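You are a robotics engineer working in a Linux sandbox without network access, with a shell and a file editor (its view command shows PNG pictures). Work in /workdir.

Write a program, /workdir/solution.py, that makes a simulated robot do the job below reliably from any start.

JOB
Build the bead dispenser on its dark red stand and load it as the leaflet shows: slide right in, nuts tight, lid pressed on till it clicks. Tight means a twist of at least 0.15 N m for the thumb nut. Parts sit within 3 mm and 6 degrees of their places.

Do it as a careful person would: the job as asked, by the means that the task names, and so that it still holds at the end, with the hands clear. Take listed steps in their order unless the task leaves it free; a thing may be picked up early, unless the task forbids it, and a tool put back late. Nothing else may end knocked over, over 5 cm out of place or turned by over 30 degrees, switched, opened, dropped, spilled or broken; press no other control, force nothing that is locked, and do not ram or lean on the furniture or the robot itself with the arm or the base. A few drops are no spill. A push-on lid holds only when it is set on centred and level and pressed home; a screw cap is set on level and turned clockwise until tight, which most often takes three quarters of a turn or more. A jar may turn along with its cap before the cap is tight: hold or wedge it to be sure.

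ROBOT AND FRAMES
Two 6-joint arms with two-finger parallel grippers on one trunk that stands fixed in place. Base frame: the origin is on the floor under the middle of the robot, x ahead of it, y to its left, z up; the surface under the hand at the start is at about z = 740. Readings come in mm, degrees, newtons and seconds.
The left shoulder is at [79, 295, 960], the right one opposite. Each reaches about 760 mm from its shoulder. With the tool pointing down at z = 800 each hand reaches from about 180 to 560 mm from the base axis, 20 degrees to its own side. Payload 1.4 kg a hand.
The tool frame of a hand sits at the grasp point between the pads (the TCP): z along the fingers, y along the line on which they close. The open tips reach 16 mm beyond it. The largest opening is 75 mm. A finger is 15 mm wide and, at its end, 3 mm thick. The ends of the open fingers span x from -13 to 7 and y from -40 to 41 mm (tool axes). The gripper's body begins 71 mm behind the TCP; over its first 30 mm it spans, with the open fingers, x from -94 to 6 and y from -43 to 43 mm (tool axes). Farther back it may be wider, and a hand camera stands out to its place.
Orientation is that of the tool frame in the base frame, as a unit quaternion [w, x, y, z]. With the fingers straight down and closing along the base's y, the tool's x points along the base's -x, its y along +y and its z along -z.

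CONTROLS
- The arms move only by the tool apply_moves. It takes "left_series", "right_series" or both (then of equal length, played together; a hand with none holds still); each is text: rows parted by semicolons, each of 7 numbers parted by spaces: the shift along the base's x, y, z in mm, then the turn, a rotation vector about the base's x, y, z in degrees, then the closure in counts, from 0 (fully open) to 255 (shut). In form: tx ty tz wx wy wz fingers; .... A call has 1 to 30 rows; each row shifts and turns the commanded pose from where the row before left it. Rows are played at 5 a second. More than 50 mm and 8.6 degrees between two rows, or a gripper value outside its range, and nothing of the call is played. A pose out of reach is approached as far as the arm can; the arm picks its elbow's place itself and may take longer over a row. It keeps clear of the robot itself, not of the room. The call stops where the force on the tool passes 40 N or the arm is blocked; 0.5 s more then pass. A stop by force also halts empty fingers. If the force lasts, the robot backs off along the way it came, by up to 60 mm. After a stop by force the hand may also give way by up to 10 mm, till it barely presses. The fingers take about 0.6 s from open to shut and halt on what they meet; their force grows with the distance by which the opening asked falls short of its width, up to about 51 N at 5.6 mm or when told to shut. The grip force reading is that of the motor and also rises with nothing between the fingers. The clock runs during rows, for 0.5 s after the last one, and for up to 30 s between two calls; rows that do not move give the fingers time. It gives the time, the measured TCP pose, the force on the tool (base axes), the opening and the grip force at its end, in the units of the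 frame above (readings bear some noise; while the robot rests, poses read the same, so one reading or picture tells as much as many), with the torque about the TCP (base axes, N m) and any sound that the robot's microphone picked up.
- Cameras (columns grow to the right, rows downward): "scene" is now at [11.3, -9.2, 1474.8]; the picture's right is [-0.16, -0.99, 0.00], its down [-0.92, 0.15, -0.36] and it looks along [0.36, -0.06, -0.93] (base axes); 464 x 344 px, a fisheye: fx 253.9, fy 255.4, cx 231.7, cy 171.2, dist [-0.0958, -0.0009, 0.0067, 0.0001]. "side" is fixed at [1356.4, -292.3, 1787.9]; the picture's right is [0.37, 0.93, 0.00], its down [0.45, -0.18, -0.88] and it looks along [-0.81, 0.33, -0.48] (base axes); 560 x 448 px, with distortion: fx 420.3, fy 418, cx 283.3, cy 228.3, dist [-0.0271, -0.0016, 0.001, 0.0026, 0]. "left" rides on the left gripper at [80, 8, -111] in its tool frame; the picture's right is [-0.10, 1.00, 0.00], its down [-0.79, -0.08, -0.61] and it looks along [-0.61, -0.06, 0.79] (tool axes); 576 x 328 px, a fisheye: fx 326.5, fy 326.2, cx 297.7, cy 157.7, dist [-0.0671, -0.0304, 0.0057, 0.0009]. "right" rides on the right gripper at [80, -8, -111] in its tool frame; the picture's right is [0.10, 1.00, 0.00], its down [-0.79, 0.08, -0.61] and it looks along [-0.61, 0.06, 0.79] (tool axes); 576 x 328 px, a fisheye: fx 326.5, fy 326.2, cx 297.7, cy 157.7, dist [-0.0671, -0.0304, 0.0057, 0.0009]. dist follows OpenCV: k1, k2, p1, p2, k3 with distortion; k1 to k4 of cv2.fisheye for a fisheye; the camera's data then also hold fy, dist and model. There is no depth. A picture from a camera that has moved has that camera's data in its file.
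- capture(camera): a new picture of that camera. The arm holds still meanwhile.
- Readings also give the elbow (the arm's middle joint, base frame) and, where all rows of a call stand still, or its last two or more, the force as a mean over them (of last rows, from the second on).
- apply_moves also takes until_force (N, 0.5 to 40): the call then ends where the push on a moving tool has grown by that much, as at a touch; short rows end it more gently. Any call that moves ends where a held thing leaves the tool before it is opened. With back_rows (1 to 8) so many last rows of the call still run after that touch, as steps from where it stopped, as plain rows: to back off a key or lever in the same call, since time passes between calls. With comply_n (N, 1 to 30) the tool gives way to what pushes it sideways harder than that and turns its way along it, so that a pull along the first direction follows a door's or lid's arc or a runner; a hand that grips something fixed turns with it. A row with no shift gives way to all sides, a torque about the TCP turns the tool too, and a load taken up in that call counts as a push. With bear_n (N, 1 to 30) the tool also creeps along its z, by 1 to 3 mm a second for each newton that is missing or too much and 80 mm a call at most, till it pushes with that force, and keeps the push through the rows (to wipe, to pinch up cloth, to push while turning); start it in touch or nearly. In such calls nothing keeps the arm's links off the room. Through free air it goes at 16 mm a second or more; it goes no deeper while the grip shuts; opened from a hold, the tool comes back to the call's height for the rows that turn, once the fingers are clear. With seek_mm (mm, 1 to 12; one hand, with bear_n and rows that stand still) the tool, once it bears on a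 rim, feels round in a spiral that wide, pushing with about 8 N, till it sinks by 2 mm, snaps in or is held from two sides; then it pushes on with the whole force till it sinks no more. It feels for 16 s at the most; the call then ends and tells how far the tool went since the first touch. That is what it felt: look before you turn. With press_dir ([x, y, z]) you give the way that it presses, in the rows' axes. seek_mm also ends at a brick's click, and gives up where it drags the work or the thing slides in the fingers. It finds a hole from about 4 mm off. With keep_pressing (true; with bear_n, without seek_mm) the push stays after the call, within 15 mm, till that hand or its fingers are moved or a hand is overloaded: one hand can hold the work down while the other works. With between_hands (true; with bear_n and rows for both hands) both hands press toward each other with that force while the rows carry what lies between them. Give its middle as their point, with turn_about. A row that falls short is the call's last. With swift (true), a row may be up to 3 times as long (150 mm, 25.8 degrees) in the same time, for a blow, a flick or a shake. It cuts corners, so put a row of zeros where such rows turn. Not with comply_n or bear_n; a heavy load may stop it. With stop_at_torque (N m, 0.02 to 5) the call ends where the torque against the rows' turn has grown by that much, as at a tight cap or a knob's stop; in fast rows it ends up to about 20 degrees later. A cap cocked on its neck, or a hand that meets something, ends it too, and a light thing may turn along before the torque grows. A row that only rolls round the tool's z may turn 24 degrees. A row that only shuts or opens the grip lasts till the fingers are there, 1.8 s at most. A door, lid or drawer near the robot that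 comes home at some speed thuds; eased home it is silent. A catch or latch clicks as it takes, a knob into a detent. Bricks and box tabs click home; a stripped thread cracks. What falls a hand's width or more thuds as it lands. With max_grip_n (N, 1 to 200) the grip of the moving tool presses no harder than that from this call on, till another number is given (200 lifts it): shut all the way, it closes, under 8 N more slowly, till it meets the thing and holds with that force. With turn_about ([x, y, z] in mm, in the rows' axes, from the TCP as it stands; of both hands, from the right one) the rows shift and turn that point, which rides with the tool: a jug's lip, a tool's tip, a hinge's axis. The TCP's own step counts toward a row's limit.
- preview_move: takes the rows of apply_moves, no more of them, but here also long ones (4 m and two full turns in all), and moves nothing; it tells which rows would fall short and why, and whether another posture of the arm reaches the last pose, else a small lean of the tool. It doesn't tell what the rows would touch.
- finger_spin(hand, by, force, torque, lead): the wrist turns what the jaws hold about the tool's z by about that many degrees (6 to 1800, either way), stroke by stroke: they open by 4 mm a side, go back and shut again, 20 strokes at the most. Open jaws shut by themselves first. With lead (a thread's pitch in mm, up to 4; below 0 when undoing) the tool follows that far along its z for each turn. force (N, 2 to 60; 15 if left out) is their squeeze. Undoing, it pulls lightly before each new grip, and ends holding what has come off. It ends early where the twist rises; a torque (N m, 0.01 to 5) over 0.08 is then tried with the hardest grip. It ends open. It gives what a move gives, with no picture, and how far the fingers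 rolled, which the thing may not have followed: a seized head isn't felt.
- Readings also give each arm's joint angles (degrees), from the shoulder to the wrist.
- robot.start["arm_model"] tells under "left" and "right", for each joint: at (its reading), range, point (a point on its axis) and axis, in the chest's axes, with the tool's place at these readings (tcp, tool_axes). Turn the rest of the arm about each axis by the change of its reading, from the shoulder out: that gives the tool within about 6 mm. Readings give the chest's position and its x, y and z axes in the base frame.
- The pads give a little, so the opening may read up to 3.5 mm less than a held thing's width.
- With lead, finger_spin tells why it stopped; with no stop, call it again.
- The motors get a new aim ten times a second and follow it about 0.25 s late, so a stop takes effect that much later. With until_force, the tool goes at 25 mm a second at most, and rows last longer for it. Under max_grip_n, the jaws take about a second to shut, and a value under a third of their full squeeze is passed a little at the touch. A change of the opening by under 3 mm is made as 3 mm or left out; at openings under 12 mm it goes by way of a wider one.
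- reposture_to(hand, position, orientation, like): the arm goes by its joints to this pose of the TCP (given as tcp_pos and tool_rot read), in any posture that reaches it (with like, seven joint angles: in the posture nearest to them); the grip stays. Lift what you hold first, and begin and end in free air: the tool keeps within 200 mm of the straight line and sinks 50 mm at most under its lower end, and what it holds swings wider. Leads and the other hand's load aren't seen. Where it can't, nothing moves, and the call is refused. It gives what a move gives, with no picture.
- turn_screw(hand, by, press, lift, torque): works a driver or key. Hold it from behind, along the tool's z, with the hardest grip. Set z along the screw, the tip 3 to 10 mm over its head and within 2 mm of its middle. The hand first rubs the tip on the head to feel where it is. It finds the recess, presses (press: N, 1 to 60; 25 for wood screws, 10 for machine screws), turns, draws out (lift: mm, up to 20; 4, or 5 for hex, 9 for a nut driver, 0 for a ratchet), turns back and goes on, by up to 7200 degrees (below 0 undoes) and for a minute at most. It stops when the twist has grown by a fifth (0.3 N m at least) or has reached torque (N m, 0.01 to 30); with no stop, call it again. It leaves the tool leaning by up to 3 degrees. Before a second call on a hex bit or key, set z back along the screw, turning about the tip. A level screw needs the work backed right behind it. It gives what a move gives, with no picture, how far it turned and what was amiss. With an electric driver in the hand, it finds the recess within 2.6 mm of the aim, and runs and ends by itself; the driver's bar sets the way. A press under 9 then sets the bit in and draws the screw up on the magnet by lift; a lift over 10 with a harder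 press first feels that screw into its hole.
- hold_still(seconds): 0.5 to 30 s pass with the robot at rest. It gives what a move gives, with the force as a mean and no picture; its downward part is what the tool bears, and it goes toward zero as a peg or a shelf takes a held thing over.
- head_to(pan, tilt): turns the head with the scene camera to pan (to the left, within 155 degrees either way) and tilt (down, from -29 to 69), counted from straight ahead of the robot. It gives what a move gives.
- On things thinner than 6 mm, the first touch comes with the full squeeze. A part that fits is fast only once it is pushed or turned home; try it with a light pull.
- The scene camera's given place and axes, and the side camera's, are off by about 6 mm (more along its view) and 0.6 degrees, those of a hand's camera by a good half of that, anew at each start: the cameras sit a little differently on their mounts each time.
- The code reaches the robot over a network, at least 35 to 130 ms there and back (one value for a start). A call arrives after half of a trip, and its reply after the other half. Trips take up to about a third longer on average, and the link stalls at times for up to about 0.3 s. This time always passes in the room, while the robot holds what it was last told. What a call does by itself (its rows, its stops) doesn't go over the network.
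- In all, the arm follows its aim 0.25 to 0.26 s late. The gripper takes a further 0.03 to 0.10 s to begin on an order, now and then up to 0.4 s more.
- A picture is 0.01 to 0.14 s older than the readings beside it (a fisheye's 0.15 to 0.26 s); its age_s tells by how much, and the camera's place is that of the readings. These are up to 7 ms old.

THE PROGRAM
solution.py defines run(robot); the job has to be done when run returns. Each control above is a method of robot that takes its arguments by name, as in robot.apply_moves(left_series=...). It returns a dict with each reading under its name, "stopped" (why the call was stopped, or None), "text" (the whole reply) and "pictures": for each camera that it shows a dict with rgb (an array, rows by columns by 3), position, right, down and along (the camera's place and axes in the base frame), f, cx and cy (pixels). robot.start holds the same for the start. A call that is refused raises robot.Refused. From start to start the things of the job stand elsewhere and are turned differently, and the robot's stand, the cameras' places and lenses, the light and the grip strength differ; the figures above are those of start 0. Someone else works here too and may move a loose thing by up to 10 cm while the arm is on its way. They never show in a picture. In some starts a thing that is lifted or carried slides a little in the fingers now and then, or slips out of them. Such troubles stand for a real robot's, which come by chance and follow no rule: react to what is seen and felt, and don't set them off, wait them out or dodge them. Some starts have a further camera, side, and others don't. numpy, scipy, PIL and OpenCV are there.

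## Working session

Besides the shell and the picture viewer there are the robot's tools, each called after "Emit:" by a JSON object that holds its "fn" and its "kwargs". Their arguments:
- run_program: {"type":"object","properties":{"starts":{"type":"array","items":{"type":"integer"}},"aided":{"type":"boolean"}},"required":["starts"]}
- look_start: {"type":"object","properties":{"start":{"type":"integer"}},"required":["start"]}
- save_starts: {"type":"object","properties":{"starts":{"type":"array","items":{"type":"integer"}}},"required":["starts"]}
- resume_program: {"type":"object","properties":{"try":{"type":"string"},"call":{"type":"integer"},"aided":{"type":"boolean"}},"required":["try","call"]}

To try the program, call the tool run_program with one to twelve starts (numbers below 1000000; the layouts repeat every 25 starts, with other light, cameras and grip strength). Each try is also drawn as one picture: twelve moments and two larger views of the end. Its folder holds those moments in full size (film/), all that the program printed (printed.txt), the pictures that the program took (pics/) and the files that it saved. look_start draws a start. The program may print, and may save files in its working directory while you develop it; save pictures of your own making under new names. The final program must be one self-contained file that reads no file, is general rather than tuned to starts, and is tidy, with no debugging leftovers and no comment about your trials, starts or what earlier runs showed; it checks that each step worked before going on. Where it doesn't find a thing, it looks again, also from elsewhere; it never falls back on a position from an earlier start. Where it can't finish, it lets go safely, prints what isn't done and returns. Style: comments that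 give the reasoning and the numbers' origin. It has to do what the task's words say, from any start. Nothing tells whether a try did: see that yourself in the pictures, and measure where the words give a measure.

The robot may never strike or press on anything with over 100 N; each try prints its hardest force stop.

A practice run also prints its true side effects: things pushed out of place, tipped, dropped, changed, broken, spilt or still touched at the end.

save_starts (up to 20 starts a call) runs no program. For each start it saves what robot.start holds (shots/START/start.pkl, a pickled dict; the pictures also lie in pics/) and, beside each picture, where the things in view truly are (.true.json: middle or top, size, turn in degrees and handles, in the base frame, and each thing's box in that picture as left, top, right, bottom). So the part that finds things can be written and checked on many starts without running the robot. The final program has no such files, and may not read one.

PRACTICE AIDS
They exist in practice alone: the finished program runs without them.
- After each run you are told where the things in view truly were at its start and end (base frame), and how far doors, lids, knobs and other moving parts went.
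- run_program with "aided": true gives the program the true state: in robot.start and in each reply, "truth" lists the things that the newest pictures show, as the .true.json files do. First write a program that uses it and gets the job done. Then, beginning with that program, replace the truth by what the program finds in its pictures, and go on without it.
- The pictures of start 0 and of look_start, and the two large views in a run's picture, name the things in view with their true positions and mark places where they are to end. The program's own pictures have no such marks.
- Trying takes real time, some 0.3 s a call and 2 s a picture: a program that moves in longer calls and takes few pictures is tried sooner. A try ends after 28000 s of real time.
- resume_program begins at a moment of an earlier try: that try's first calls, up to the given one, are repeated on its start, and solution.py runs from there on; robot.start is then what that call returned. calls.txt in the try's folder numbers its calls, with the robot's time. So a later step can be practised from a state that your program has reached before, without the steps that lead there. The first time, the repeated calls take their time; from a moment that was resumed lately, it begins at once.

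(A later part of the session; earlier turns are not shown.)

```bash
cd /workdir; python3 dev/brief.py runs/035_start143 runs/035_start138; grep -n -E "PECK|DEEP|left |STEP|GAUGE" runs/035_start143/out.txt | head -40; echo; grep -n -E "PECK|DEEP|left |STEP|GAUGE" runs/035_start138/out.txt | head -40
```

```text
== runs/035_start143
slide: l6.6/-10 peck1 deep-2.83 peck1 deep-2.76 peck1 deep-6.55 peck1 deep-7.09 c0.99 c0.99 c0.95 c0.95 c0.99 c0.98 l7.0/35 peck1 c0.97 | cover: l5.1/25 peck1 c0.8 | nut 1: l8.6/30 g-0.42 peck1 c0.75 T(l45) 6.1t,3h | nut 2: l2.8/0 g-1.29 peck1 c0.78 T(l10) 6.4t,3h | catch cup: r10.5/40 peck1 c0.71 | tube: ASIDE r5.5/0 l5.5/25 peck1 c0.57 | bead 1: l3.9/0 c0.67 | bead 2: l8.1/25 c0.64 | bead 3: l8.7/35 c0.65 | count of the beads: pile0.54 | lid: l13.5/45 <lid: it isn't where it was> ASIDE r14.1/30 l7.6/30 F6.4 peck1 F10.3 c0.78 <Done: the dispenser is built and loaded.>
== runs/035_start138
slide: l0.3/0 peck1 c0.9 | cover: l5.1/25 peck11 c0.7 | nut 1: l3.9/0 g0.91 peck1 c0.77 T(l20) 6.1t,3h | nut 2: l8.4/-10 g-2.59 peck1 c0.76 T(l0) 6.1t,3h | catch cup: ASIDE l5.7/0 wide l7.0/35 peck1 c0.75 | tube: l2.1/0 peck1 c0.65 | bead 1: l3.0/0 c0.63 | bead 2: l5.2/0 c0.56 | bead 3: l5.5/0 c0.66 | count of the beads: pile0.28 pile0.99 | lid: l9.1/35 F6.1 peck1 F12.2 c0.84 <Done: the dispenser is built and loaded.>
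2:left mount [-3.19  4.06 -0.55 -0.08  0.03 -0.09] off [ 0.32  0.14 -0.11 -0.52 -0.42 -1.19 10.66  8.14  0.48] #10
12:STEP slide 106.8 #41
13:TAKE slide left 6.6 -10 185 [377.53 484.22 739.57] #41
35:  PECK [0. 0.] False at [-0.17  0.36 -1.53] [-6.1, 0.4, 3.6] TRUE [ 0.1 -5.1 -1.5] tilt 1 #80
42:  DEEP [ 0.13 -1.23 -2.83] TRUE [ 1.5 -6.8 -4.5] tilt 3 #86
47:  PECK [0. 0.] True at [ 1.25 -1.43 -2.33] [-5.9, 1.3, 2.9] TRUE [ 0.7 -6.8 -3.8] tilt 3 #91
53:  DEEP [ 1.41 -1.44 -2.76] TRUE [ 0.8 -6.7 -5. ] tilt 4 #96
68:  PECK [-0.09  0.94] False at [-2.89  1.91 -3.4 ] [-9.3, 1.9, 3.1] TRUE [ 0.7 -6.6 -4.5] tilt 4 #122
75:  DEEP [-2.12 -1.12 -6.55] TRUE [ 2.4 -6.1 -9.2] tilt 7 #128
78:  PECK [-0.09  0.94] True at [-1.53 -1.01 -6.09] [3.4, -1.8, 4.6] TRUE [ 1.4 -5.5 -9.4] tilt 8 #131
84:  DEEP [-2.17 -1.93 -7.09] TRUE [  2.2  -6.1 -11. ] tilt 9 #136
85:  left slide 0.99 78 [-0.02 -3.36  0.49  0.16 -0.48 -0.5 ] TRUE [-0.1 -0.1 -0. ] tilt 0 #143
86:  left slide 0.99 67 [ 0.21 -3.27 -0.32  0.43 -0.52  0.03] TRUE [-0.1  0.1 -0.8] tilt 0 #145
87:  left slide 0.95 58 [-0.41 -2.78  0.49  0.23 -0.31 -0.25] TRUE [-0.6 -0.4 -0. ] tilt 0 #147
88:  left slide 0.95 59 [ 0.18 -2.78 -0.29  0.9  -0.37  0.61] TRUE [-0.4  0.1 -0.8] tilt 0 #149
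89:  left slide 0.99 73 [ 0.08 -3.3  -0.18  0.36 -0.58 -0.06] TRUE [-0.1 -0.  -0.7] tilt 0 #151
90:  left slide 0.98 93 [-0.04 -2.71  0.64  0.11 -0.39 -0.3 ] TRUE [-0.8 -0.1  0.1] tilt 0 #153
91:TAKE slide left 7.0 35 20 [567.2  163.8  800.67] #153
110:  PECK [0. 0.] False at [-0.41  0.31 -4.15] [-5.0, 0.8, -0.7] TRUE [ 0.3 -0.4  0.8] tilt 1 #183
117:  DEEP [-0.41 -1.88 -9.21] TRUE [-0.6 -0.5 -0.1] tilt 1 #189
118:  left slide 0.97 38 [ 0.19 -0.09  0.02 -0.34 -0.7   0.11] TRUE [-0.5 -0.  -0.5] tilt 0 #196
119:STEP cover 261.2 #196
120:TAKE cover left 5.1 25 35 [578.38 476.71 740.91] #196
139:  PECK [0. 0.] False at [ 0.78  0.27 -5.77] [-8.9, 1.6, -1.2] TRUE [ 0.2  0.7 -0.6] tilt 0 #220
145:  DEEP [ -0.43   0.27 -10.83] TRUE [ 0.3  0.5 -0. ] tilt 0 #225
146:  left cover 0.8 99 [ 0.75 -0.35  0.14 -0.27 -0.28  0.03] TRUE [-0.2 -0.3  0.2] tilt 0 #230
147:STEP nut 1 297.6 #230
148:TAKE nut left 8.6 30 125 [576.91 314.   739.46] #230
169:  GAUGE [ 4.83  3.21 -0.42] TRUE [ 1.1  0.7 -0.4] tilt 2 #264
182:  PECK [ 0.37 -0.42] False at [ 0.96 -0.57 -5.42] [-4.7, 0.9, 0.8] TRUE [ 1.1  1.  -0.4] tilt 0 #283
183:  left nut 0.75 106 [-0.02  0.17 -0.05  0.84  0.75  0.  ] TRUE [ 0.4  0.1 -0.1] tilt 0 #288
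184:TIGHTEN left 45 15 135 #288
235:STEP nut 2 597.3 #400
236:TAKE nut left 2.8 0 190 [373.26 249.69 739.74] #400
260:  GAUGE [-4.44  0.1  -1.29] TRUE [-1.5 -0.4 -1.3] tilt 2 #438
275:  PECK [-0.15  0.55] False at [ 0.05  1.76 -6.08] [-3.2, 0.4, 1.6] TRUE [-1.3 -0.  -1.1] tilt 0 #463
276:  left nut 0.78 94 [ 0.01  1.06 -0.36 -0.97  0.19 -0.  ] TRUE [-0.7  0.  -0.4] tilt 0 #468
277:TIGHTEN left 10 0 120 #468
346:STEP catch cup 935.8 #600
370:  PECK [0. 0.] False at [ 1.43  0.22 -3.63] [0.7, 1.8, 5.2] TRUE [0.  0.7 0.7] tilt 1 #641

2:left mount [-1.85 -5.04 -0.22  0.02 -0.07 -0.01] off [ 0.22 -0.01  0.09  0.54  0.01 -1.88  0.29  3.   -0.13] #10
15:STEP slide 152.8 #56
16:TAKE slide left 0.3 0 175 [395.5  363.6  741.42] #56
34:  PECK [0. 0.] False at [  0.01  -1.81 -10.42] [6.8, -1.9, 0.0] TRUE [-1.2 -0.1 -0.3] tilt 1 #82
38:  DEEP [ -0.05  -1.76 -12.73] TRUE [-1.2 -0.2 -0.6] tilt 1 #85
39:  left slide 0.9 73 [ 0.02 -0.58  0.28  0.05 -0.35  0.08] TRUE [-1.4 -0.1 -0.2] tilt 0 #92
40:STEP cover 191.2 #92
41:TAKE cover left 5.1 25 5 [563.39 508.97 741.24] #92
64:  PECK [0. 0.] False at [ 1.93 -2.13  0.81] [3.4, -0.6, 13.3] TRUE [-2.9  0.9  0.1] tilt 0 #123
70:  PECK [0. 0.] True at [ 3.15 -2.84  1.23] [-3.8, 0.7, 8.4] TRUE [-2.1  1.   0.3] tilt 0 #129
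80:  PECK [-0.12 -1.22] False at [ 1.28 -3.62  0.61] [-6.0, 0.3, 6.8] TRUE [-2.4  0.2 -0.1] tilt 0 #141
86:  PECK [-0.12 -1.22] True at [ 2.85 -3.61  1.62] [4.8, -0.6, 8.7] TRUE [-2.3  0.7  0.4] tilt 0 #147
97:  PECK [-0.12 -1.22] False at [ 0.45 -3.05  0.42] [3.1, -0.2, 12.2] TRUE [-1.9  0.4 -0.2] tilt 0 #160
103:  PECK [-0.12 -1.22] True at [ 2.25 -2.96  1.44] [3.4, -0.3, 9.2] TRUE [-2.   0.1  0.1] tilt 0 #166
116:  PECK [ 0.11 -0.53] False at [ 1.43 -2.59  0.21] [-0.6, 0.8, 10.7] TRUE [-1.4  0.4 -0.6] tilt 0 #184
122:  PECK [ 0.11 -0.53] True at [ 4.03 -4.38  1.75] [-2.8, 0.0, 4.2] TRUE [-2.5  0.9  0.2] tilt 1 #190
132:  PECK [ 0.41 -0.13] False at [ 2.17 -2.4   0.46] [2.9, 0.0, 9.3] TRUE [-1.6  0.2 -0.2] tilt 0 #202
138:  PECK [ 0.41 -0.13] True at [ 3.44 -2.6   2.01] [2.1, -0.6, 7.1] TRUE [-3.3  0.3  0.4] tilt 1 #208
152:  PECK [-0.27  2.65] False at [-0.49  2.76 -5.54] [0.9, 0.7, -0.6] TRUE [-3.8  0.5  0.5] tilt 0 #229
158:  DEEP [ -0.06   0.75 -12.9 ] TRUE [-2.7 -0.1  1.2] tilt 0 #234
159:  left cover 0.7 89 [ 0.56  0.35  0.56 -0.14 -0.15  0.09] TRUE [-2.4 -0.5  0.7] tilt 0 #239
160:STEP nut 1 330.2 #239
161:TAKE nut left 3.9 0 205 [477.55 374.08 740.89] #239
184:  GAUGE [ 4.14 -2.57  0.91] TRUE [-2.4 -0.9  0.9] tilt 1 #276
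194:  PECK [0.28 0.43] False at [-0.85  0.47 -3.99] [-6.4, 2.2, 0.5] TRUE [-1.4 -0.9  1. ] tilt 0 #288
195:  left nut 0.77 94 [-1.01  0.04 -0.14 -0.14 -0.9  -0.  ] TRUE [-1.1 -1.1 -0.1] tilt 0 #293
196:TIGHTEN left 20 5 125 #293
244:STEP nut 2 639.6 #402
245:TAKE nut left 8.4 -10 205 [607.7  296.1  739.67] #402
264:  GAUGE [ 5.19 -0.12 -2.59] TRUE [-0.7  0.2 -2.6] tilt 1 #427
275:  PECK [-0.21 -0.94] False at [-0.14 -0.03 -7.15] [-3.3, 0.6, 3.6] TRUE [-0.9 -0.1 -2.2] tilt 0 #441
276:  left nut 0.76 94 [-0.26  0.68 -0.84 -0.38  0.54 -0.  ] TRUE [-1.7 -0.2 -0.8] tilt 0 #446
277:TIGHTEN left 0 0 120 #446
328:STEP catch cup 941.0 #558
331:TAKE tube left 5.7 0 0 [381.7  160.49 740.55] #558
339:TAKE cup left 7.0 35 55 [505.01 -94.96 739.64] #574
360:  PECK [0. 0.] False at [ 2.03 -1.06 -4.18] [-2.3, 0.3, 5.2] TRUE [-1.2  1.4  1.1] tilt 0 #607
361:  left cup 0.75 80 [ 1.4  -0.98  1.06 -0.19 -0.1  -0.  ] TRUE [-1.3  0.7  1.4] tilt 0 #611
362:STEP tube 999.3 #611
363:TAKE tube left 2.1 0 315 [272.4    8.95 740.  ] #611
```

```bash
cd /workdir; cat src/h_handle.py
```

```text
# ---------------------------------------------------------- picking and placing

Plan = collections.namedtuple("Plan", "cost arm yaw lean goal", defaults=(np.inf, None, 0, 0, None))

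# Squeeze in N: gentle on the thin cup and the beads, else all that the fingers
# have, since the slide hangs 56 mm off its knob and the lid has to be pressed.
SQUEEZE = {"cup": 25, "bead": 25}
# The tilts at which a toppled part may be let go. A nut tips upright from under 40 degrees
# and onto its side from under 118, as follows from its radii and its centre of mass.
LANDINGS = {"tube": (0, 85), "nut": (0, 12, 24, 75, 90, 105)}


def landing(kind, grasp, balls):
    """The most upright pose in which a held part meets the level z = 0 before the hand does, or None."""
    hand, points = inv(grasp), np.vstack(SHAPES[kind].edges)[:, :3]
    for tilt, way in itertools.product(LANDINGS[kind], (1, -1)):
        T = pose(R=rot(way * tilt * hand[:3, 1]))
        T = shifted(T, -apply(T, points)[:, 2].min() * UP)
        if (apply(T @ hand, balls[:, :3])[:, 2] - balls[:, 3])[balls[:, 2] < -35].min() > 2:
            return T
    return None


def cheapest(take, put, turns):
    """Least cost, and the indices of turn, yaw and lean, of one grip that serves
    two places, where the part is turned by one of `turns` steps of YAWS."""
    total = np.array([take + np.roll(put, -turn, 0) for turn in turns])
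    return total.min(), *np.unravel_index(total.argmin(), total.shape)


class Handler(Finder):

    def __init__(self, robot):
        super().__init__(robot)
        self.failures = []      # arm, place and hand yaw of each grip that went wrong

    def costs(self, arm, part, T, spare):
        """The costs of the grips on a part at T; the camera should see it past all else."""
        prisms = self.obstacles(part)
        hands = grip_pose(part.kind, T, YAWS[:, None], LEANS)
        sight = apply(hands, np.outer(np.linspace(0.3, 0.8, 6), arm.mount[:3, 3]))
        hidden = ramp(gaps(sight, prisms, table=False).min(-1), 15, 0)
        # From 30 degrees of lean on, the tube's foot is below the picture. Leaning back by
        # over 25, the gripper's body all but scrapes the ground, so that is a last resort.
        awkward = 10 * hidden + 3 * (part.kind == "tube") * ramp(LEANS, 30, 50) + 15 * (LEANS < -25)
        return grip_costs(arm, part.kind, T, prisms, self.clutter(T[:3, 3]), spare) + awkward

    def take_costs(self, arm, part):
        """What each grip costs where the part lies; one that failed is tried from another side."""
        cost = self.costs(arm, part, part.T, 7)
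        for other, place, yaw in self.failures:
            if other is arm and norm(place - part.T[:3, 3]) < 30:
                cost += 4 * ramp(np.abs(wrap(yaw_of(part.T) + YAWS - yaw)), 50, 10)[:, None]
        return cost

    def plan(self, part, goals):
        """The cheapest way to take a part to one of the poses `goals` in one grip."""
        best = Plan()
        for arm in self.arms.values():
            take = self.take_costs(arm, part)
            for goal in goals if np.isfinite(take).any() else ():
                put = self.costs(arm, part, goal, 4)
                cost, k, i, j = cheapest(take, put, range(len(YAWS)) if part.kind in ROUND else [0])
                plan = Plan(cost, arm, YAWS[i], LEANS[j], goal @ upright([0, 0, 0], YAWS[k]))
                if part.kind == "bead":
                    # A ball may be picked up with one lean and let go with another.
                    (i, j), (k, m) = (np.unravel_index(c.argmin(), c.shape) for c in (take, put))
                    first = grip_pose("bead", np.eye(4), YAWS[i], LEANS[j])
                    last = grip_pose("bead", goal, YAWS[k], LEANS[m])
                    turn = twist(np.r_[0, 0, 0, difference(last, first)[3:]], apply(goal, BEAD * UP))
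                    plan = Plan(take.min() + put.min(), arm, YAWS[i], LEANS[j], turn @ pose(goal[:3, 3]))
                best = min(best, plan, key=lambda p: p.cost)
        return best

    def free_spots(self, part, shunned=()):
        """Roomy places for a part's grip point on bare table, well away from the points `shunned`."""
        grid = area_grid(8)
        points = apply(self.stand, grid.reshape(-1, 3))
        uncluttered = np.uint8(self.bare >= 0).reshape(grid.shape[:2])
        room = 8 * cv2.distanceTransform(uncluttered, cv2.DIST_L2, 3).ravel()
        room = np.minimum(room, gaps(points + UP, self.obstacles(part), table=False))
        # The bench's front edge is 360 mm from the stand; nothing is put within 100 mm of it.
        room[(self.bare <= 0) | (grid[..., 1].ravel() < -260) | (points[:, 0] < 200)] = 0
        for point in shunned:
            room[norm(points - point) < 190] = 0
        merit = np.minimum(room, 90) - 0.15 * np.abs(points[:, 1]) - 0.15 * np.abs(points[:, 0] - 380)
        merit[room < 35] = -np.inf
        for _ in range(10):
            if np.isfinite(merit.max()):
                yield points[merit.argmax()]
                merit[norm(points - points[merit.argmax()]) < 70] = -np.inf

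    def plan_aside(self, part, goals, shunned=()):
        """The way to a free spot on the table from which one of `goals` can be reached."""
        best, prisms, steps = Plan(), self.obstacles(part), np.arange(len(YAWS))
        takes = {arm: self.take_costs(arm, part) for arm in self.arms.values()}
        puts = {arm: np.min([self.costs(arm, part, goal, 4) for goal in goals], 0) for arm in takes}
        for spot in self.free_spots(part, shunned):
            poses = upright(spot, YAWS) @ pose([-GRIPS[part.kind][0], 0, 0])
            here = {arm: grip_costs(arm, part.kind, poses[0], prisms) for arm in takes}
            onward = np.min([[cheapest(puts[arm], here[arm], [k])[0] for k in steps] for arm in here], 0)
            if part.kind in ROUND:
                onward[:] = onward.min()
            room = clearance(poses, part.balls(), prisms + self.clutter(spot, 170), table=False)
            onward += np.where(room > 10, 2 * ramp(room, 40, 10), np.inf)
            for arm, k in itertools.product(here, steps):
                cost, _, i, j = cheapest(takes[arm], here[arm], [k])
                plan = Plan(cost + onward[k], arm, YAWS[i], LEANS[j], poses[k])
                best = min(best, plan, key=lambda p: p.cost)
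        return best

    # ------------------------------------------------------------------ picking

    def refit(self, arm, part, doubt=None, shifts=(0,)):
        """Fits a resting part in a new picture; `doubt` is the last fit's covariance.

        The stand isn't used here. That way the pictures taken on the way down
        share one frame, and together they tell how far off the part is.
        """
        view, others = arm.picture(), self.others(part)
        turn = 0.01 if part.kind in ROUND else 5
        if doubt is None:
            flat = tilt_of(part.T) < 4 and part.T[2, 3] < TABLE + 15
            height = 4 if part.kind == "bead" else 2
            doubt = np.diag(np.square([5, 5, height, 0.4, 0.4, turn] if flat else [5, 5, 4, 4, 4, 5]))
        doubt = doubt + np.diag(np.square([0.4, 0.4, 0.3, 0.1, 0.1, turn / 50]))
        fit = view.fit_around(part.shape, part.T, doubt, shifts, others, 8 if len(shifts) > 1 else 5.5)
        like = likeness(view, part.kind, fit, others)[0]
        print("  refit", round(fit.score, 2), round(like, 2), fit.count, difference(fit.T, part.T))  # DEV
        # The search is good to a few mm. There, a clear outline or the right colours
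        # will do, as glare may spoil either; farther off it takes both.
        signs = like > 0.25, fit.score > 0.5, norm(difference(fit.T, part.T)[:3]) < 10
        if sum(signs) < 2 or fit.score < 0.35 or fit.count < 10:
            return None
        part.T = fit.T
        return fit.cov

    def take(self, part, plan):
        """Grips a resting part, lifts it and measures how it sits in the hand."""
        arm, (x, width, _) = plan.arm, GRIPS[part.kind]
        print("TAKE", part.kind, arm.side, round(plan.cost, 1), plan.lean, plan.yaw, part.T[:3, 3])  # DEV

        def grip(above):
            return shifted(grip_pose(part.kind, levelled(part.kind, part.T), plan.yaw, plan.lean), above * UP)

        def missed(why):
            self.failures.append((arm, part.T[:3, 3], yaw_of(part.T) + plan.yaw))
            arm.jaws(width + 14)
            arm.go(way_up(arm, arm.hand, grip(HOVER)[2, 3])[-1])
            arm.resync(1)
            return Lost(part, why)

        arm.closure = closure_for(width + 14)
        for _ in range(3):
            if not self.travel(arm, grip(HOVER)):
                raise missed("the hand can't get there")
            before = part.T
            doubt = self.refit(arm, part, None, (-9, 0, 9))
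            if doubt is None:
                raise missed("it isn't where it was")
            if norm(difference(part.T, before)[:3]) < 6:
                break
        for above in (15, 0):
            stopped = arm.go(grip(above))
            if not above and not stopped:
                arm.settle(grip(0), 0.8, tries=3)
            if stopped or norm(difference(arm.hand, grip(above))[:3]) > (9 if above else 4):
                raise missed("the hand can't get down to it")
            nearer = self.refit(arm, part, doubt)
            doubt = doubt if nearer is None else nearer
        arm.settle(grip(0), 1.2, tries=2)
        arm.jaws(0, max_grip_n=SQUEEZE.get(part.kind, 200))
        print("  closed", arm.opening, difference(arm.hand, grip(0))[:3])  # DEV
        # The pads give, so the opening reads up to 3.5 mm short.
        if not -4.5 < arm.opening - width < 2:
            raise missed("the fingers didn't close on it")
        grasp = inv(arm.hand) @ part.T
        arm.held, arm.grasp = part, shifted(grasp, [0, -apply(grasp, [x, 0, 0])[1], 0])
        arm.go(shifted(arm.hand, HOVER * UP))
        self.check_grasp(arm, self.look(arm))

    def check_grasp(self, arm, view):
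        """Fits the held part in the picture and updates its pose in the hand.

        The fingers hide its flanks, so its size tells little about its distance;
        that stays as it was measured on the table, unless it has slid.
        """
        part, centre = arm.held, view.hand[:3, 3]
        others, along = self.others(part), (centre - view.T[:3, 3]) / norm(centre - view.T[:3, 3])
        if view.hidden(part.shape, part.T, others):
            print("   HIDDEN")  # DEV
            return
        tilt, turn = (0.01 if part.kind == "bead" else 1.5), (0.01 if part.kind in ROUND else 2)
        doubt = np.diag(np.square([1.5, 1.5, 1.5, tilt, tilt, turn]))
        doubt[:3, :3] -= (1.5 ** 2 - 0.15 ** 2) * np.outer(along, along)
        fit = view.fit(part.shape, part.T, doubt, others, 5.5, centre)
        if fit.score < 0.4:
            doubt = [3, 3, 3, 3 * tilt, 3 * tilt, 2 * turn]
            wide = view.fit_around(part.shape, part.T, doubt, (-8, -4, 0, 4, 8), others, 8, centre)
            print("   WIDE", round(fit.score, 2), round(wide.score, 2), difference(wide.T, part.T))  # DEV
            fit = wide if wide.score > fit.score + 0.15 else fit
        print("   held", round(fit.score, 2), fit.count, difference(fit.T, part.T), "anchor", round(view.anchor.score, 2), view.anchor.count)  # DEV
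        if fit.score > 0.3 and fit.count >= 15:
            part.T, arm.grasp = fit.T, inv(view.hand) @ fit.T

    def in_the_way(self, part, goals):
        """The loose parts that lie in a part's place, or that make it much harder to get it there."""
        cost, goal = self.plan(part, goals).cost, goals[0][:3, 3]
        for other in [p for p in self.parts if p is not part and not p.done and p.kind != "rest"]:
            gap = norm(other.T[:2, 3] - goal[:2]) - (GRIPS[part.kind][1] + GRIPS[other.kind][1]) / 2
            if gap < 6 and other.T[2, 3] > goal[2] - 10:
                yield other
            elif cost > 10 and min(gap, norm(other.T[:3, 3] - part.T[:3, 3])) < 130:
                self.parts.remove(other)
                easier = self.plan(part, goals).cost < cost - 5
                self.parts.append(other)
                if easier:
                    yield other

    def make_room(self, part, goals):
        """Sets aside one thing that is in a part's way, if there is one; tells whether it did."""
        for other in self.in_the_way(part, goals):
            plan = self.plan_aside(other, [self.on_stand(0, 0, TUBE_TOP)], [part.T[:3, 3], goals[0][:3, 3]])
            print("ROOM", other.kind, plan.cost)  # DEV
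            if plan.cost < 40 and tilt_of(other.T) <= 30:
                self.set_aside(other, plan)
                return True
        return False

    def fetch(self, kind, goals):
        """Picks up a part so that it can go to one of `goals`; gives the arm and that goal."""
        for _ in range(6):
            loose = [p for p in self.parts if p.kind == kind and not p.done]
            if all(tilt_of(p.T) > 30 for p in loose):
                self.stand_up(loose[0])
                continue
            loose = [p for p in loose if tilt_of(p.T) <= 30]
            plan, part = min(((self.plan(p, goals), p) for p in loose), key=lambda o: o[0].cost)
            if self.make_room(part, goals):
                continue
            detour, other = min(((self.plan_aside(p, goals), p) for p in loose), key=lambda o: o[0].cost)
            # Setting a part down on the way has to be worth a second grip.
            if plan.cost < detour.cost + 4:
                self.take(part, plan)
                return plan.arm, plan.goal
            if not detour.arm:
                break
            self.set_aside(other, detour)
        raise Stuck(f"no hand can take the {kind} to its place")

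    # ------------------------------------------------------------------ placing

    def carry(self, arm, T, step=6.0, **options):
        """Moves the held part straight to T; gives how far from there it got."""
        arm.go(T @ inv(arm.grasp), step=step, **options)
        return difference(arm.hand @ arm.grasp, T)

    def lower(self, arm, T, lag=6.5):
        """Sends the held part down to T in steps of 2 mm; gives the last step's pose.

        It ends at a click, at a push of 24 N, or where the part stays `lag` mm
        behind: friction accounts for 2 mm of that, and each further mm is a push
        of 0.7 N with the arm stretched out and of 2 N with it bent. The push would
        drive a leaning hand outward and tip it, so each step steers it back.
        """
        arm.bias[2], top = 0, difference(arm.hand @ arm.grasp, T)[2]
        for above in np.linspace(top, 0, 2 + int(abs(top) / 2))[1:]:
            error = self.carry(arm, shifted(T, above * UP))
            print("     low", round(above, 1), error, arm.reply[arm.side + "_force"])  # DEV
            if error[2] > lag or "snap" in arm.reply["text"] or arm.reply[arm.side + "_force"][2] > 24:
                break
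            arm.bias = np.clip(arm.bias - error * [0.6, 0.6, 0, 0.4, 0.4, 0.4], -lag, lag)
        return shifted(T, above * UP)

    def let_go(self, arm):
        """Stops pushing, opens and rises clear of the part.

        It opens by 4 mm a side, but by 10 on top of the tube, where there is room.
        """
        arm.play(between(arm.side, arm.aim, arm.read, 12))
        part = arm.unhand()
        arm.jaws(GRIPS[part.kind][1] + (20 if part.kind in ("tube", "lid") else 8))
        arm.go(way_up(arm, arm.hand, arm.hand[2, 3] + HOVER)[-1])

    def set_down(self, arm, T):
        for _ in range(3):
            if self.travel(arm, shifted(T, HOVER * UP) @ inv(arm.grasp)):
                break
            self.bare[norm(apply(self.stand, area_grid(8).reshape(-1, 3)) - T[:3, 3]) < 50] = -1
            T = self.spot_for(arm)
        self.check_grasp(arm, self.look(arm))
        # A descending hand stops 1 to 2 mm short, and the table's height is known to 2 mm.
        self.carry(arm, shifted(T, -3 * UP))
        part = arm.held
        self.let_go(arm)
        part.T = upright([*part.T[:2, 3], TABLE], yaw_of(part.T) if part.kind not in ROUND else 0)

    def spot_for(self, arm):
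        """The free spot and turn at which the hand can best set down what it holds."""
        kind, balls, options = arm.held.kind, self.balls(arm), []
        rest = landing(kind, arm.grasp, balls) if kind in LANDINGS else pose([-GRIPS[kind][0], 0, 0])
        if rest is None:
            rest = pose(GRIPS[kind][1] / 2 * UP, arm.held.T[:3, :3])
        for spot in self.free_spots(arm.held):
            poses = upright(spot, YAWS) @ rest
            hands = poses @ inv(arm.grasp)
            room = np.minimum(clearance(hands, balls, self.obstacles(), table=False), 3 * arm.slack(hands))
            options.append((room.max(), poses[room.argmax()]))
        if not options:
            raise Stuck("there is no free spot on the table")
        return max(options, key=lambda option: option[0])[1]

    def put_back(self, arm):
        """Sets the held part down on the table, and gives it."""
        part = arm.held
        arm.go(way_up(arm, arm.hand, arm.hand[2, 3] + HOVER)[-1])
        self.set_down(arm, self.spot_for(arm))
        return part

    def stand_up(self, part):
        """Takes a part that has toppled, and swings the hand until it is upright.

        If one swing isn't enough, it is laid on its side nearer by for the next.
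        """
        leans, plan = np.arange(-180, 180, 5), Plan()
        grasps = inv(grip_pose(part.kind, part.T, 0, leans)) @ part.T
        rests = [landing(part.kind, grasp, hand_balls("left", GRIPS[part.kind][1] + 20)) for grasp in grasps]
        # The nearer to upright the part ends, and the less the hand leans then, the better.
        ends = [np.inf if T is None else tilt_of(T) / 3 + (180 - tilt_of(T @ inv(grasp))) / 7
                for T, grasp in zip(rests, grasps)]
        prisms, clutter = self.obstacles(part), self.clutter(part.T[:3, 3])
        for arm in self.arms.values():
            cost = ends + grip_costs(arm, part.kind, part.T, prisms, clutter, 7, leans)
            i, j = np.unravel_index(cost.argmin(), cost.shape)
            plan = min(plan, Plan(cost[i, j], arm, YAWS[i], leans[j]), key=lambda p: p.cost)
        if not plan.arm:
            raise Stuck(f"the {part.kind} has toppled where no hand can take it")
        self.take(part, plan)
        self.look_again(self.put_back(plan.arm))

    def set_aside(self, part, plan):
        print("ASIDE", plan.goal[:3, 3])  # DEV
        self.take(part, plan)
        self.set_down(plan.arm, plan.goal)

    def bring(self, arm, T):
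        """Takes the held part to 10 mm above T, and anchors the arm on the way."""
        self.sight(arm, shifted(T, 10 * UP) @ inv(arm.grasp))
        self.check_grasp(arm, arm.view)
        self.follow(arm, shifted(T, 10 * UP) @ inv(arm.grasp))
        self.check_grasp(arm, self.look(arm))

    def line_up(self, arm, T, lever=0.0):
        """Holds the part at T, as truly as the pictures can tell."""
        for _ in range(3):
            arm.go(T @ inv(arm.grasp))
            arm.settle(T @ inv(arm.grasp), 0.6, lever, 4)
            self.check_grasp(arm, self.look(arm))
            error = difference(arm.held.T, T)
            print("  line", error, self.true_error(arm.held))  # DEV
            if norm(error[:2]) + lever * np.radians(abs(error[5])) < 1 and abs(error[2]) < 2:
                return
```

```bash
cd /workdir; sed -n 1,90p runs/035_start143/out.txt | grep -v "     low"; cat dev/replay.py | head -40
```

```text
stand 0.8470251732526866 (array([567.56, 183.52, 740.33]), np.float64(-91.16118827188255)) #4
left mount [-3.19  4.06 -0.55 -0.08  0.03 -0.09] off [ 0.32  0.14 -0.11 -0.52 -0.42 -1.19 10.66  8.14  0.48] #10
right mount [ 0.18  1.18 -3.02  0.   -0.04 -0.02] off [-0.67  0.13  0.22 -0.82  1.99 -2.22 -0.59 14.06 -0.7 ] #17
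  cand cover [(np.float64(0.79), array([578., 477., 741.]), 0), (np.float64(0.19), array([622., 490., 741.]), 0)] #41
  cand slide [(np.float64(0.85), array([378., 484., 740.]), 0), (np.float64(0.48), array([401., 510., 740.]), 0), (np.float64(0.37), array([358., 463., 740.]), 0)] #41
  cand rest [(np.float64(0.53), array([512.,  10., 739.]), 0), (np.float64(0.43), array([507.,  37., 740.]), 0), (np.float64(0.42), array([504.,  57., 739.]), 0)] #41
  cand lid [(np.float64(0.78), array([644., -32., 740.]), 0), (np.float64(0.12), array([420.,  47., 740.]), 0), (np.float64(0.08), array([546., -53., 751.]), 0)] #41
  cand cup [(np.float64(0.65), array([ 590., -141.,  740.]), 0), (np.float64(0.33), array([ 589., -140.,  742.]), 0), (np.float64(0.19), array([ 542., -298.,  739.]), 0)] #41
  cand bead [(np.float64(0.93), array([494., -19., 751.]), 0), (np.float64(0.92), array([538., -54., 751.]), 0), (np.float64(0.77), array([428.,  45., 740.]), 0)] #41
  cand nut [(np.float64(0.62), array([577., 314., 739.]), 0), (np.float64(0.62), array([373., 250., 740.]), 0), (np.float64(0.24), array([ 551., -297.,  738.]), 0)] #41
  cand tube [(np.float64(0.61), array([ 515., -146.,  740.]), 0), (np.float64(0.19), array([462., 118., 743.]), 0), (np.float64(0.16), array([ 684., -329.,  740.]), 0)] #41
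STEP slide 106.8 #41
TAKE slide left 6.6 -10 185 [377.53 484.22 739.57] #41
  refit 0.91 0.91 98 [ 5.02  2.32  1.88 -0.13  0.02 -0.12] #43
  refit 0.89 0.89 75 [-0.59  0.1  -0.4   0.01 -0.07 -0.01] #45
  refit 0.84 0.84 51 [ 0.32 -0.16 -0.23  0.03 -0.01  0.07] #49
  closed 14.4 [-0.18  0.35 -0.63] #50
   held 0.74 27 [-0.35 -0.74 -0.68 -0.48  0.14  0.02] anchor 1.0 19 #52
  sight 117 [-3.12 49.9  40.    0.    0.    0.  ] #52
   held 0.5 26 [ 0.6   0.33  0.5   0.51  0.53 -1.19] anchor 0.94 190 #54
   held 0.64 25 [ 0.35  0.15  0.22  0.21  0.28 -0.39] anchor 0.94 80 #56
   held 0.75 12 [ 0.3   0.09  0.21  0.22  0.03 -0.26] anchor 0.98 63 #62
  line [-0.69 -0.06 -2.18 -0.07  0.22  0.13] TRUE [ 0.6 -4.6  1. ] tilt 1 #62
   held 0.82 11 [ 0.19  0.04  0.13  0.14  0.04 -0.22] anchor 0.98 61 #68
  line [-1.58 -0.26 -3.21 -0.16  0.46 -0.25] TRUE [-0.3 -4.4  1. ] tilt 1 #68
   held 0.75 12 [ 0.05  0.12  0.25  0.27  0.07 -0.1 ] anchor 0.98 64 #73
  line [-0.02  0.64 -0.88  0.12  0.18 -0.24] TRUE [-0.1 -5.   0.3] tilt 1 #73
   held 1.0 8 [-0.1  -0.07 -0.08 -0.07  0.1   0.01] anchor 0.97 63 #80
  PECK [0. 0.] False at [-0.17  0.36 -1.53] [-6.1, 0.4, 3.6] TRUE [ 0.1 -5.1 -1.5] tilt 1 #80
   held 0.8 10 [-0.11  0.07  0.02 -0.01  0.13  0.05] anchor 0.97 61 #86
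  DEEP [ 0.13 -1.23 -2.83] TRUE [ 1.5 -6.8 -4.5] tilt 3 #86
   held 0.8 10 [-0.12  0.06  0.01 -0.02  0.13  0.05] anchor 0.98 61 #91
  PECK [0. 0.] True at [ 1.25 -1.43 -2.33] [-5.9, 1.3, 2.9] TRUE [ 0.7 -6.8 -3.8] tilt 3 #91
   held 0.8 10 [-0.11  0.07  0.02 -0.    0.17  0.03] anchor 0.98 61 #96
  DEEP [ 1.41 -1.44 -2.76] TRUE [ 0.8 -6.7 -5. ] tilt 4 #96
   held 0.57 14 [-0.34  0.16  0.17  0.15  0.24  0.16] anchor 0.98 64 #102
  line [ 0.49  1.75 -0.46  0.1   0.   -0.06] TRUE [ 0.8 -6.7 -4.3] tilt 4 #102
   held 0.57 14 [-0.32  0.17  0.19  0.18  0.22  0.13] anchor 0.97 65 #108
  line [ 1.27  1.6  -0.47  0.15  0.02 -0.07] TRUE [ 1.  -6.9 -4.3] tilt 4 #108
   held 0.57 14 [-0.35  0.16  0.19  0.19  0.25  0.11] anchor 0.98 65 #114
  line [ 1.21  1.23  1.44  0.08 -0.01 -0.07] TRUE [ 1.3 -6.9 -4.4] tilt 4 #114
   held 0.67 12 [-0.24  0.1   0.1   0.09  0.24  0.01] anchor 0.98 63 #122
  PECK [-0.09  0.94] False at [-2.89  1.91 -3.4 ] [-9.3, 1.9, 3.1] TRUE [ 0.7 -6.6 -4.5] tilt 4 #122
   held 0.8 10 [-0.31  0.23  0.15  0.1   0.23 -0.05] anchor 0.98 60 #128
  DEEP [-2.12 -1.12 -6.55] TRUE [ 2.4 -6.1 -9.2] tilt 7 #128
   held 0.8 10 [-0.29  0.23  0.14  0.1   0.24 -0.05] anchor 0.98 60 #131
  PECK [-0.09  0.94] True at [-1.53 -1.01 -6.09] [3.4, -1.8, 4.6] TRUE [ 1.4 -5.5 -9.4] tilt 8 #131
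   held 0.7 10 [-0.3   0.23  0.14  0.1   0.27 -0.12] anchor 0.99 59 #136
  DEEP [-2.17 -1.93 -7.09] TRUE [  2.2  -6.1 -11. ] tilt 9 #136
  left slide 0.99 78 [-0.02 -3.36  0.49  0.16 -0.48 -0.5 ] TRUE [-0.1 -0.1 -0. ] tilt 0 #143
  left slide 0.99 67 [ 0.21 -3.27 -0.32  0.43 -0.52  0.03] TRUE [-0.1  0.1 -0.8] tilt 0 #145
  left slide 0.95 58 [-0.41 -2.78  0.49  0.23 -0.31 -0.25] TRUE [-0.6 -0.4 -0. ] tilt 0 #147
  left slide 0.95 59 [ 0.18 -2.78 -0.29  0.9  -0.37  0.61] TRUE [-0.4  0.1 -0.8] tilt 0 #149
  left slide 0.99 73 [ 0.08 -3.3  -0.18  0.36 -0.58 -0.06] TRUE [-0.1 -0.  -0.7] tilt 0 #151
  left slide 0.98 93 [-0.04 -2.71  0.64  0.11 -0.39 -0.3 ] TRUE [-0.8 -0.1  0.1] tilt 0 #153
import os; os.environ["OPENBLAS_NUM_THREADS"]="1"
"""replay.py RUN [--src FILE] : re-runs a logged try offline; collects views with their fits in VIEWS."""
import sys,pickle,types,io,contextlib,os,numpy as np,cv2
np.set_printoptions(precision=2,suppress=True,linewidth=170)
def unpack(r):
    r=dict(r)
    if 'pictures' in r: r['pictures']={k:dict(p,rgb=cv2.imdecode(np.frombuffer(p['rgb'],np.uint8),1)) for k,p in r['pictures'].items()}
    return r
class End(BaseException): pass
class Fake:
    class Refused(Exception): pass
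    def __init__(s,log): s.L=[e for e in log if e[0]!='note']; s.start=unpack(s.L[0][2]); s.i=0
    def __getattr__(s,name):
        def call(**kw):
            s.i+=1
            if s.i>=len(s.L): raise End('log ends')
            n,k,r=s.L[s.i]
            if n!=name: raise End(f'diverged at call {s.i}: {name} vs {n}')
            if isinstance(r,tuple): raise s.Refused(r[1])
            return unpack(r)
        return call
def replay(run,src=None,quiet=True,upto=None):
    m=types.ModuleType('sol'); exec(compile(open(src or run+'/solution.py').read(),'sol','exec'),m.__dict__)
    fake=Fake(pickle.load(open(run+'/log.pkl','rb')))
    if upto: fake.L=fake.L[:upto+1]
    m.time=types.SimpleNamespace(sleep=lambda t:0,time=__import__('time').time,process_time=__import__('time').process_time)
    rec={}; init=m.View.__init__; fit=m.View.fit; cur=[None]
    def init2(s,picture,*a,**k): init(s,picture,*a,**k); s.call=fake.i; rec[fake.i]=dict(picture=picture,fits=[],T=s.T,hand=s.hand,opening=s.opening)
    def fit2(s,shape,T0,doubt,others=(),*a,**k):
        f=fit(s,shape,T0,doubt,others,*a,**k); rec[s.call]['fits'].append((shape,T0,f,list(others),s.T,s.hand)); return f
    m.View.__init__=init2; m.View.fit=fit2; cwd=os.getcwd(); os.chdir('/tmp')
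    try:
        with contextlib.redirect_stdout(io.StringIO() if quiet else sys.stdout): m.run(fake)
    except End as e: print(e)
    os.chdir(cwd); m.View.__init__=init; m.View.fit=fit
    return m,rec,fake
def overlay(m,r,call,s=1.5,minscore=0.0):
    v=m.View(r['picture'],r['T'],r['hand'],r['opening']); im=cv2.resize(r['picture']['rgb'][...,::-1],None,fx=s,fy=s,interpolation=cv2.INTER_CUBIC).copy()
    last={}
    for e in r['fits']:
```

```bash
cd /workdir; cat src/f_cell.py
```

```text
# ------------------------------------------------------------- the workplace

ROUND = ("nut", "cup", "tube", "bead", "lid")


def area_grid(pitch):
    """Table points in the stand's frame: the bench in front of the leaflets."""
    x, y = np.meshgrid(np.arange(-460, 581, pitch), np.arange(-360, 161, pitch))
    return np.stack([x, y, 0 * x], -1).astype(float)


class Part:
    def __init__(self, kind, T):
        self.kind, self.shape, self.T, self.done = kind, SHAPES[kind], T, False

    def prisms(self):
        T = self.T
        if self.kind == "slide":
            return [prism(T, half=(67.4, 16.9), top=21.4), prism(T, 56.5, corner=8, top=37)]
        if self.kind == "cover":
            return [prism(T, half=(58, 40), top=6), prism(T, corner=17.5, top=20.7)]
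        if self.kind == "rest":
            return [prism(T, half=(75, 25), top=12)]
        r, top = {"nut": (11, 14), "cup": (22, 18.6), "tube": (20, 82),
                  "bead": (10, 20), "lid": (21, 13)}[self.kind]
        return [prism(T, corner=r, top=top)]

    def balls(self):
        """Balls, in the part's frame, that cover its underside."""
        if self.kind == "slide":
            return np.array([(x, y, 5, 5) for x in np.linspace(-64, 64, 7) for y in (-13, 13)])
        if self.kind == "cover":
            return np.array([(x, y, 3, 3) for x in np.linspace(-56, 56, 5) for y in (-38, 0, 38)])
        r = GRIPS[self.kind][1] / 2 - 4
        return np.c_[circle(r, 4, n=6)[:, :3], np.full(6, 4)]


class Cell:
    """The two arms, the stand and the parts, as far as they are known."""

    def __init__(self, robot):
        self.robot = robot
        self.arms = {side: Arm(robot, side) for side in SIDE}
        self.stand, self.stand_shape = None, stand_shape()
        self.parts = []
        self.bare = np.zeros(area_grid(8).size // 3)    # 1: bare table, -1: clutter, 0: not seen

    def on_stand(self, x, y, z, yaw=0.0):
        return self.stand @ upright([x, y, z], yaw)

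    def block(self):
        return prism(self.stand, half=(59.8, 39.8), top=BLOCK_TOP)

    def board(self):
        return prism(self.stand, y=-29, half=(75, 78.8), top=BOARD_TOP)

    def obstacles(self, *but):
        # The robot's own beam, 8 mm larger than the head camera shows it. All places count
        # from the stand's first sighting, so the beam is shifted as the arms' bases are.
        shift = np.mean([arm.errors[6:8] for arm in self.arms.values()], 0)
        S, found = self.stand, [prism(np.eye(4), *shift, (180, 423), top=888)]
        if S is None:
            return found
        found += [self.block(), self.board(), prism(S, 34, -41.5, (13.5, 11.5), top=30)]
        found += [prism(S, x, y, corner=3, top=STUD_TOP) for x, y in STUDS]
        # The leaflets and a tray of samples stand in a row behind the stand.
        found += [prism(S, 250, 210, (350, 30), top=275), prism(S, -210, 245, (110, 100), top=85)]
        held = [arm.held for arm in self.arms.values()]
        for part in self.parts:
            if part not in but and part not in held:
                found += part.prisms()
        return found

    def clutter(self, point, within=75):
        """Things near a point that the fingers should rather not touch: the board, the
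        ring and whatever else was seen, taken to be as high as a capsule cup."""
        cells = apply(self.stand, area_grid(8).reshape(-1, 3)[self.bare < 0])
        cells = cells[norm(cells[:, :2] - point[:2]) < within]
        seen = [prism(pose(c), corner=3, top=28) for c in cells]
        return [self.board(), prism(self.stand, *RING, corner=25, top=RING_TOP)] + seen

    def others(self, *but):
        """Shapes and poses of all that may hide something from a camera, the stand first."""
        loose = [(p.shape, p.T) for p in self.parts if p not in but and p.shape]
        return [(self.stand_shape, self.stand)] + loose

    # ------------------------------------------------------------ moving about

    def balls(self, arm):
        """The hand, opened as it is or is about to be, and what it holds."""
        balls = hand_balls(arm.side, max(arm.opening, 75 * (1 - arm.closure / 255)))
        if arm.held:
            own = arm.held.balls()
            balls = np.vstack([balls, np.c_[apply(arm.grasp, own[:, :3]), own[:, 3]]])
        return balls

    def travel(self, arm, goal):
        """Takes the hand to a pose in free air, with the other arm out of the way."""
        for other in self.arms.values():
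            if other is not arm:
                self.park(other)
        return self.follow(arm, goal)

    def follow(self, arm, goal):
        """Tells whether the hand got to `goal`; if it doesn't at once, it tries higher ways."""
        for lowest in (0, 110, 230):
            far = difference(goal, arm.hand)
            if norm(far[:3]) > 220 or norm(far[3:]) > 32:
                arm.local, arm.anchored = np.eye(4), False
            arm.bias = np.zeros(6)
            path = route(arm, arm.hand, goal, self.balls(arm), self.obstacles(), lowest)
            # Three of the path's steps to a row, but a gentle start and end.
            n = len(path)
            chosen = sorted({1, 2, *range(4, n - 3, 3), n - 3, n - 2, n - 1} & set(range(n)))
            stopped = arm.go(*path[chosen], step=40)
            # Friction and sag leave a hand up to 5 mm and 4 degrees behind.
            lag = difference(arm.aim, arm.read)
            if not stopped and norm(lag[:3]) < 8 and norm(lag[3:]) < 4.5:
                arm.resync(0.4)
                return True
            print("LAG", lag, stopped)  # DEV
            if not stopped:
                # It may press on something, so it backs off.
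                arm.go(*path[:-8:-1])
                arm.resync(1)
        return False

    def park(self, arm):
        s = SIDE[arm.side]
        place = shoulder(arm.side) + [130, 225 * s, 40]
        if norm(arm.hand[:3, 3] - place) > 30:
            self.follow(arm, hand_at(place, 60 * s, 0))

    # --------------------------------------------------------------- calibration

    def measure_mount(self, arm, views):
        """Places the camera in the hand by the outline of the fingers."""
        doubt, information, total = [4, 4, 4, 0.3, 0.3, 0.3], np.zeros((6, 6)), np.zeros(6)
        for view in views:
            view.T, view.hand = arm.nominal, None
            fit = view.fit_around(finger_shape(view.opening), np.eye(4), doubt, (-4, 0, 4), spread=8)
            if fit.score > 0.5:
                weight = np.linalg.inv(fit.cov)
                information += weight
                total += weight @ difference(fit.T, np.eye(4))
        if not information.any():
            return False
        arm.mount = inv(nudged(np.eye(4), np.linalg.solve(information, total))) @ arm.nominal
        return True

    def anchor(self, arm, view, q, learn=False):
        """Sets a view right by the stand, as far as that is in sight."""
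        shape, others, centre = self.stand_shape, self.others()[1:], view.hand[:3, 3]
        if not arm.sightings:
            fit = view.fit_around(shape, self.stand, [12, 12, 8, 3, 3, 4], (-16, 0, 16), others, 11)
        elif arm.anchored:
            fit = view.fit(shape, self.stand, [1.2, 1.2, 1, 0.3, 0.3, 0.3], others, 4, centre)
        else:
            doubt = np.array([2, 2, 2, 0.6, 0.6, 0.6]) * (2 if len(arm.sightings) < 3 else 1)
            fit = view.fit(shape, self.stand, doubt, others, 8, centre)
        view.anchor = fit  # DEV
        # A fit that starts from an anchored pose can't stray far, so less evidence will do.
        least = 0.4 if arm.anchored and fit.count > 50 else 0.55
        if fit.count < (12 if arm.anchored else 40) or fit.score < least:
            return
        if learn and fit.count >= 40:
            fit = view.fit(shape, fit.T, [9, 9, 9, 4, 4, 4], others, 2)
        view.move_to(self.stand @ inv(fit.T) @ view.T)
        if learn and fit.count >= 40:
            arm.learn(q, view.hand, Fit(self.stand, cov=fit.cov))
        arm.anchored = True

    def look(self, arm, learn=False):
        """A view from the hand, as true as the stand in it can make it."""
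        view = arm.picture()
        self.anchor(arm, view, arm.angles(), learn)
        arm.seen_at(view.hand)
        return view

    def viewpoint(self, arm, target, distance, elevation, turn=0.0):
        """A hand pose within reach whose camera looks at `target`, or None.

        The camera looks down by `elevation`, and `turn` degrees to the left of
        the way from the shoulder. The fingers hide the middle of the picture's
        far half, so the target is put 10 degrees to the near side of its axis.
        """
        yaw = bearing(arm.side, target) + turn
        T = hand_at([0, 0, 0], yaw, 90 - elevation - 37.7 + 10)
        sight = upright([0, 0, 0], yaw)[:3, :3] @ rot([0, elevation, 0]) @ [distance, 0, 0]
        T = shifted(T, target - sight - (T @ arm.mount)[:3, 3])
        free = clearance(T[None], hand_balls(arm.side, 75), self.obstacles())[0] > 30
        return T if free and arm.slack(T) > 4 else None

    def look_at(self, arm, point, turn, ways=((230, 50), (280, 42), (340, 35), (420, 30))):
        """Takes the hand to where it sees a point, at one of the distances and elevations `ways`."""
        spots = (self.viewpoint(arm, point, d, e, turn * share) for share in (1, 0.5, 0) for d, e in ways)
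        spot = next((T for T in spots if T is not None), None)
        return spot is not None and self.travel(arm, spot)

    def nearest_first(self, point):
        return sorted(self.arms.values(), key=lambda arm: radius(arm.side, point))

    def sight(self, arm, hand):
        """Anchors the arm on its way to the pose `hand`.

        A leaning hand's camera looks over the stand rather than at it. So it
        looks from a little farther back or with less lean, but from as near to
        that pose as will show 130 samples of the stand's outline.
        """
        ahead, aside, higher, steeper = (0, -50, -100, -150), (0, -60, 60), (0, 40, -30), (0, 13, 26)
        changes = np.array(list(itertools.product(ahead, aside, higher, steeper)), float)
        level = rot((yaw_of(hand @ upright([0, 0, 0], 90)) + 90) * UP)
        options = pose(hand[:3, 3] + changes[:, :3] @ level.T,
                       rot(np.outer(changes[:, 3], level[:, 1])) @ hand[:3, :3])
        fine = (arm.slack(options) > 3) & (clearance(options, self.balls(arm), self.obstacles()) > 20)
        costs, best, view = norm(changes * [0.2, 0.2, 0.2, 0.9]), (0.0, hand), arm.view
        for k in sorted(np.flatnonzero(fine), key=lambda k: costs[k]):
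            if 130 - costs[k] > best[0]:
                view.hand, view.T, view.opening = options[k], options[k] @ arm.mount, arm.opening
                around = view.surroundings([(arm.held.shape, options[k] @ arm.grasp)] if arm.held else [])
                merit = min(len(view.visible_edges(self.stand_shape, self.stand, around)[0]), 130) - costs[k]
                best = max(best, (merit, options[k]), key=lambda option: option[0])
        print("  sight", round(best[0]), difference(best[1], hand))  # DEV
        self.travel(arm, best[1])
        return self.look(arm, learn=True)

    def calibrate(self, arm):
        """Looks at the stand from three sides, each time with another opening."""
        target, views = apply(self.stand, [0, -15, 45]), []
        ways = [(280, 50), (320, 42), (380, 35), (450, 32), (530, 28), (620, 26)]
        for turn, opening in ((0, 75), (40, 50), (-40, 30)):
            spots = (self.viewpoint(arm, target, d, e, turn * share) for d, e in ways for share in (1, 0.6))
            spot = next((T for T in spots if T is not None), None)
            if spot is not None:
                arm.closure = closure_for(opening)
                self.travel(arm, spot)
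                views.append((arm.picture(), arm.angles()))
        self.measure_mount(arm, [view for view, _ in views])
        for view, q in views:
            view.hand, arm.anchored = arm.model(q), False
            view.T = view.hand @ arm.mount
            self.anchor(arm, view, q, learn=True)
        arm.local, arm.anchored = np.eye(4), False
        return bool(arm.sightings)

    def find_stand(self, view):
        """The best fit of the stand to any dark red patch of about its size."""
        _, _, stats, middles = cv2.connectedComponentsWithStats((view.looks[RED] > 0.5).astype(np.uint8))
        best = Fit(None)
        for stat, middle in zip(stats[1:], middles[1:]):
            p = view.on_level(middle, TABLE + 50)
            area = stat[4] * (norm(p - view.T[:3, 3]) / view.lens.f[0]) ** 2
            if 2500 < area < 25000 and norm(p[:2]) < 950 and p[0] > 100:
                for yaw in range(-180, 1, 20):
                    guess = upright([p[0], p[1], TABLE], yaw)
                    fit = view.fit(self.stand_shape, guess, [20, 20, 3, 0.3, 0.3, 15])
                    if fit.count > 60 and fit.score > best.score:
                        best = fit
        return best
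```

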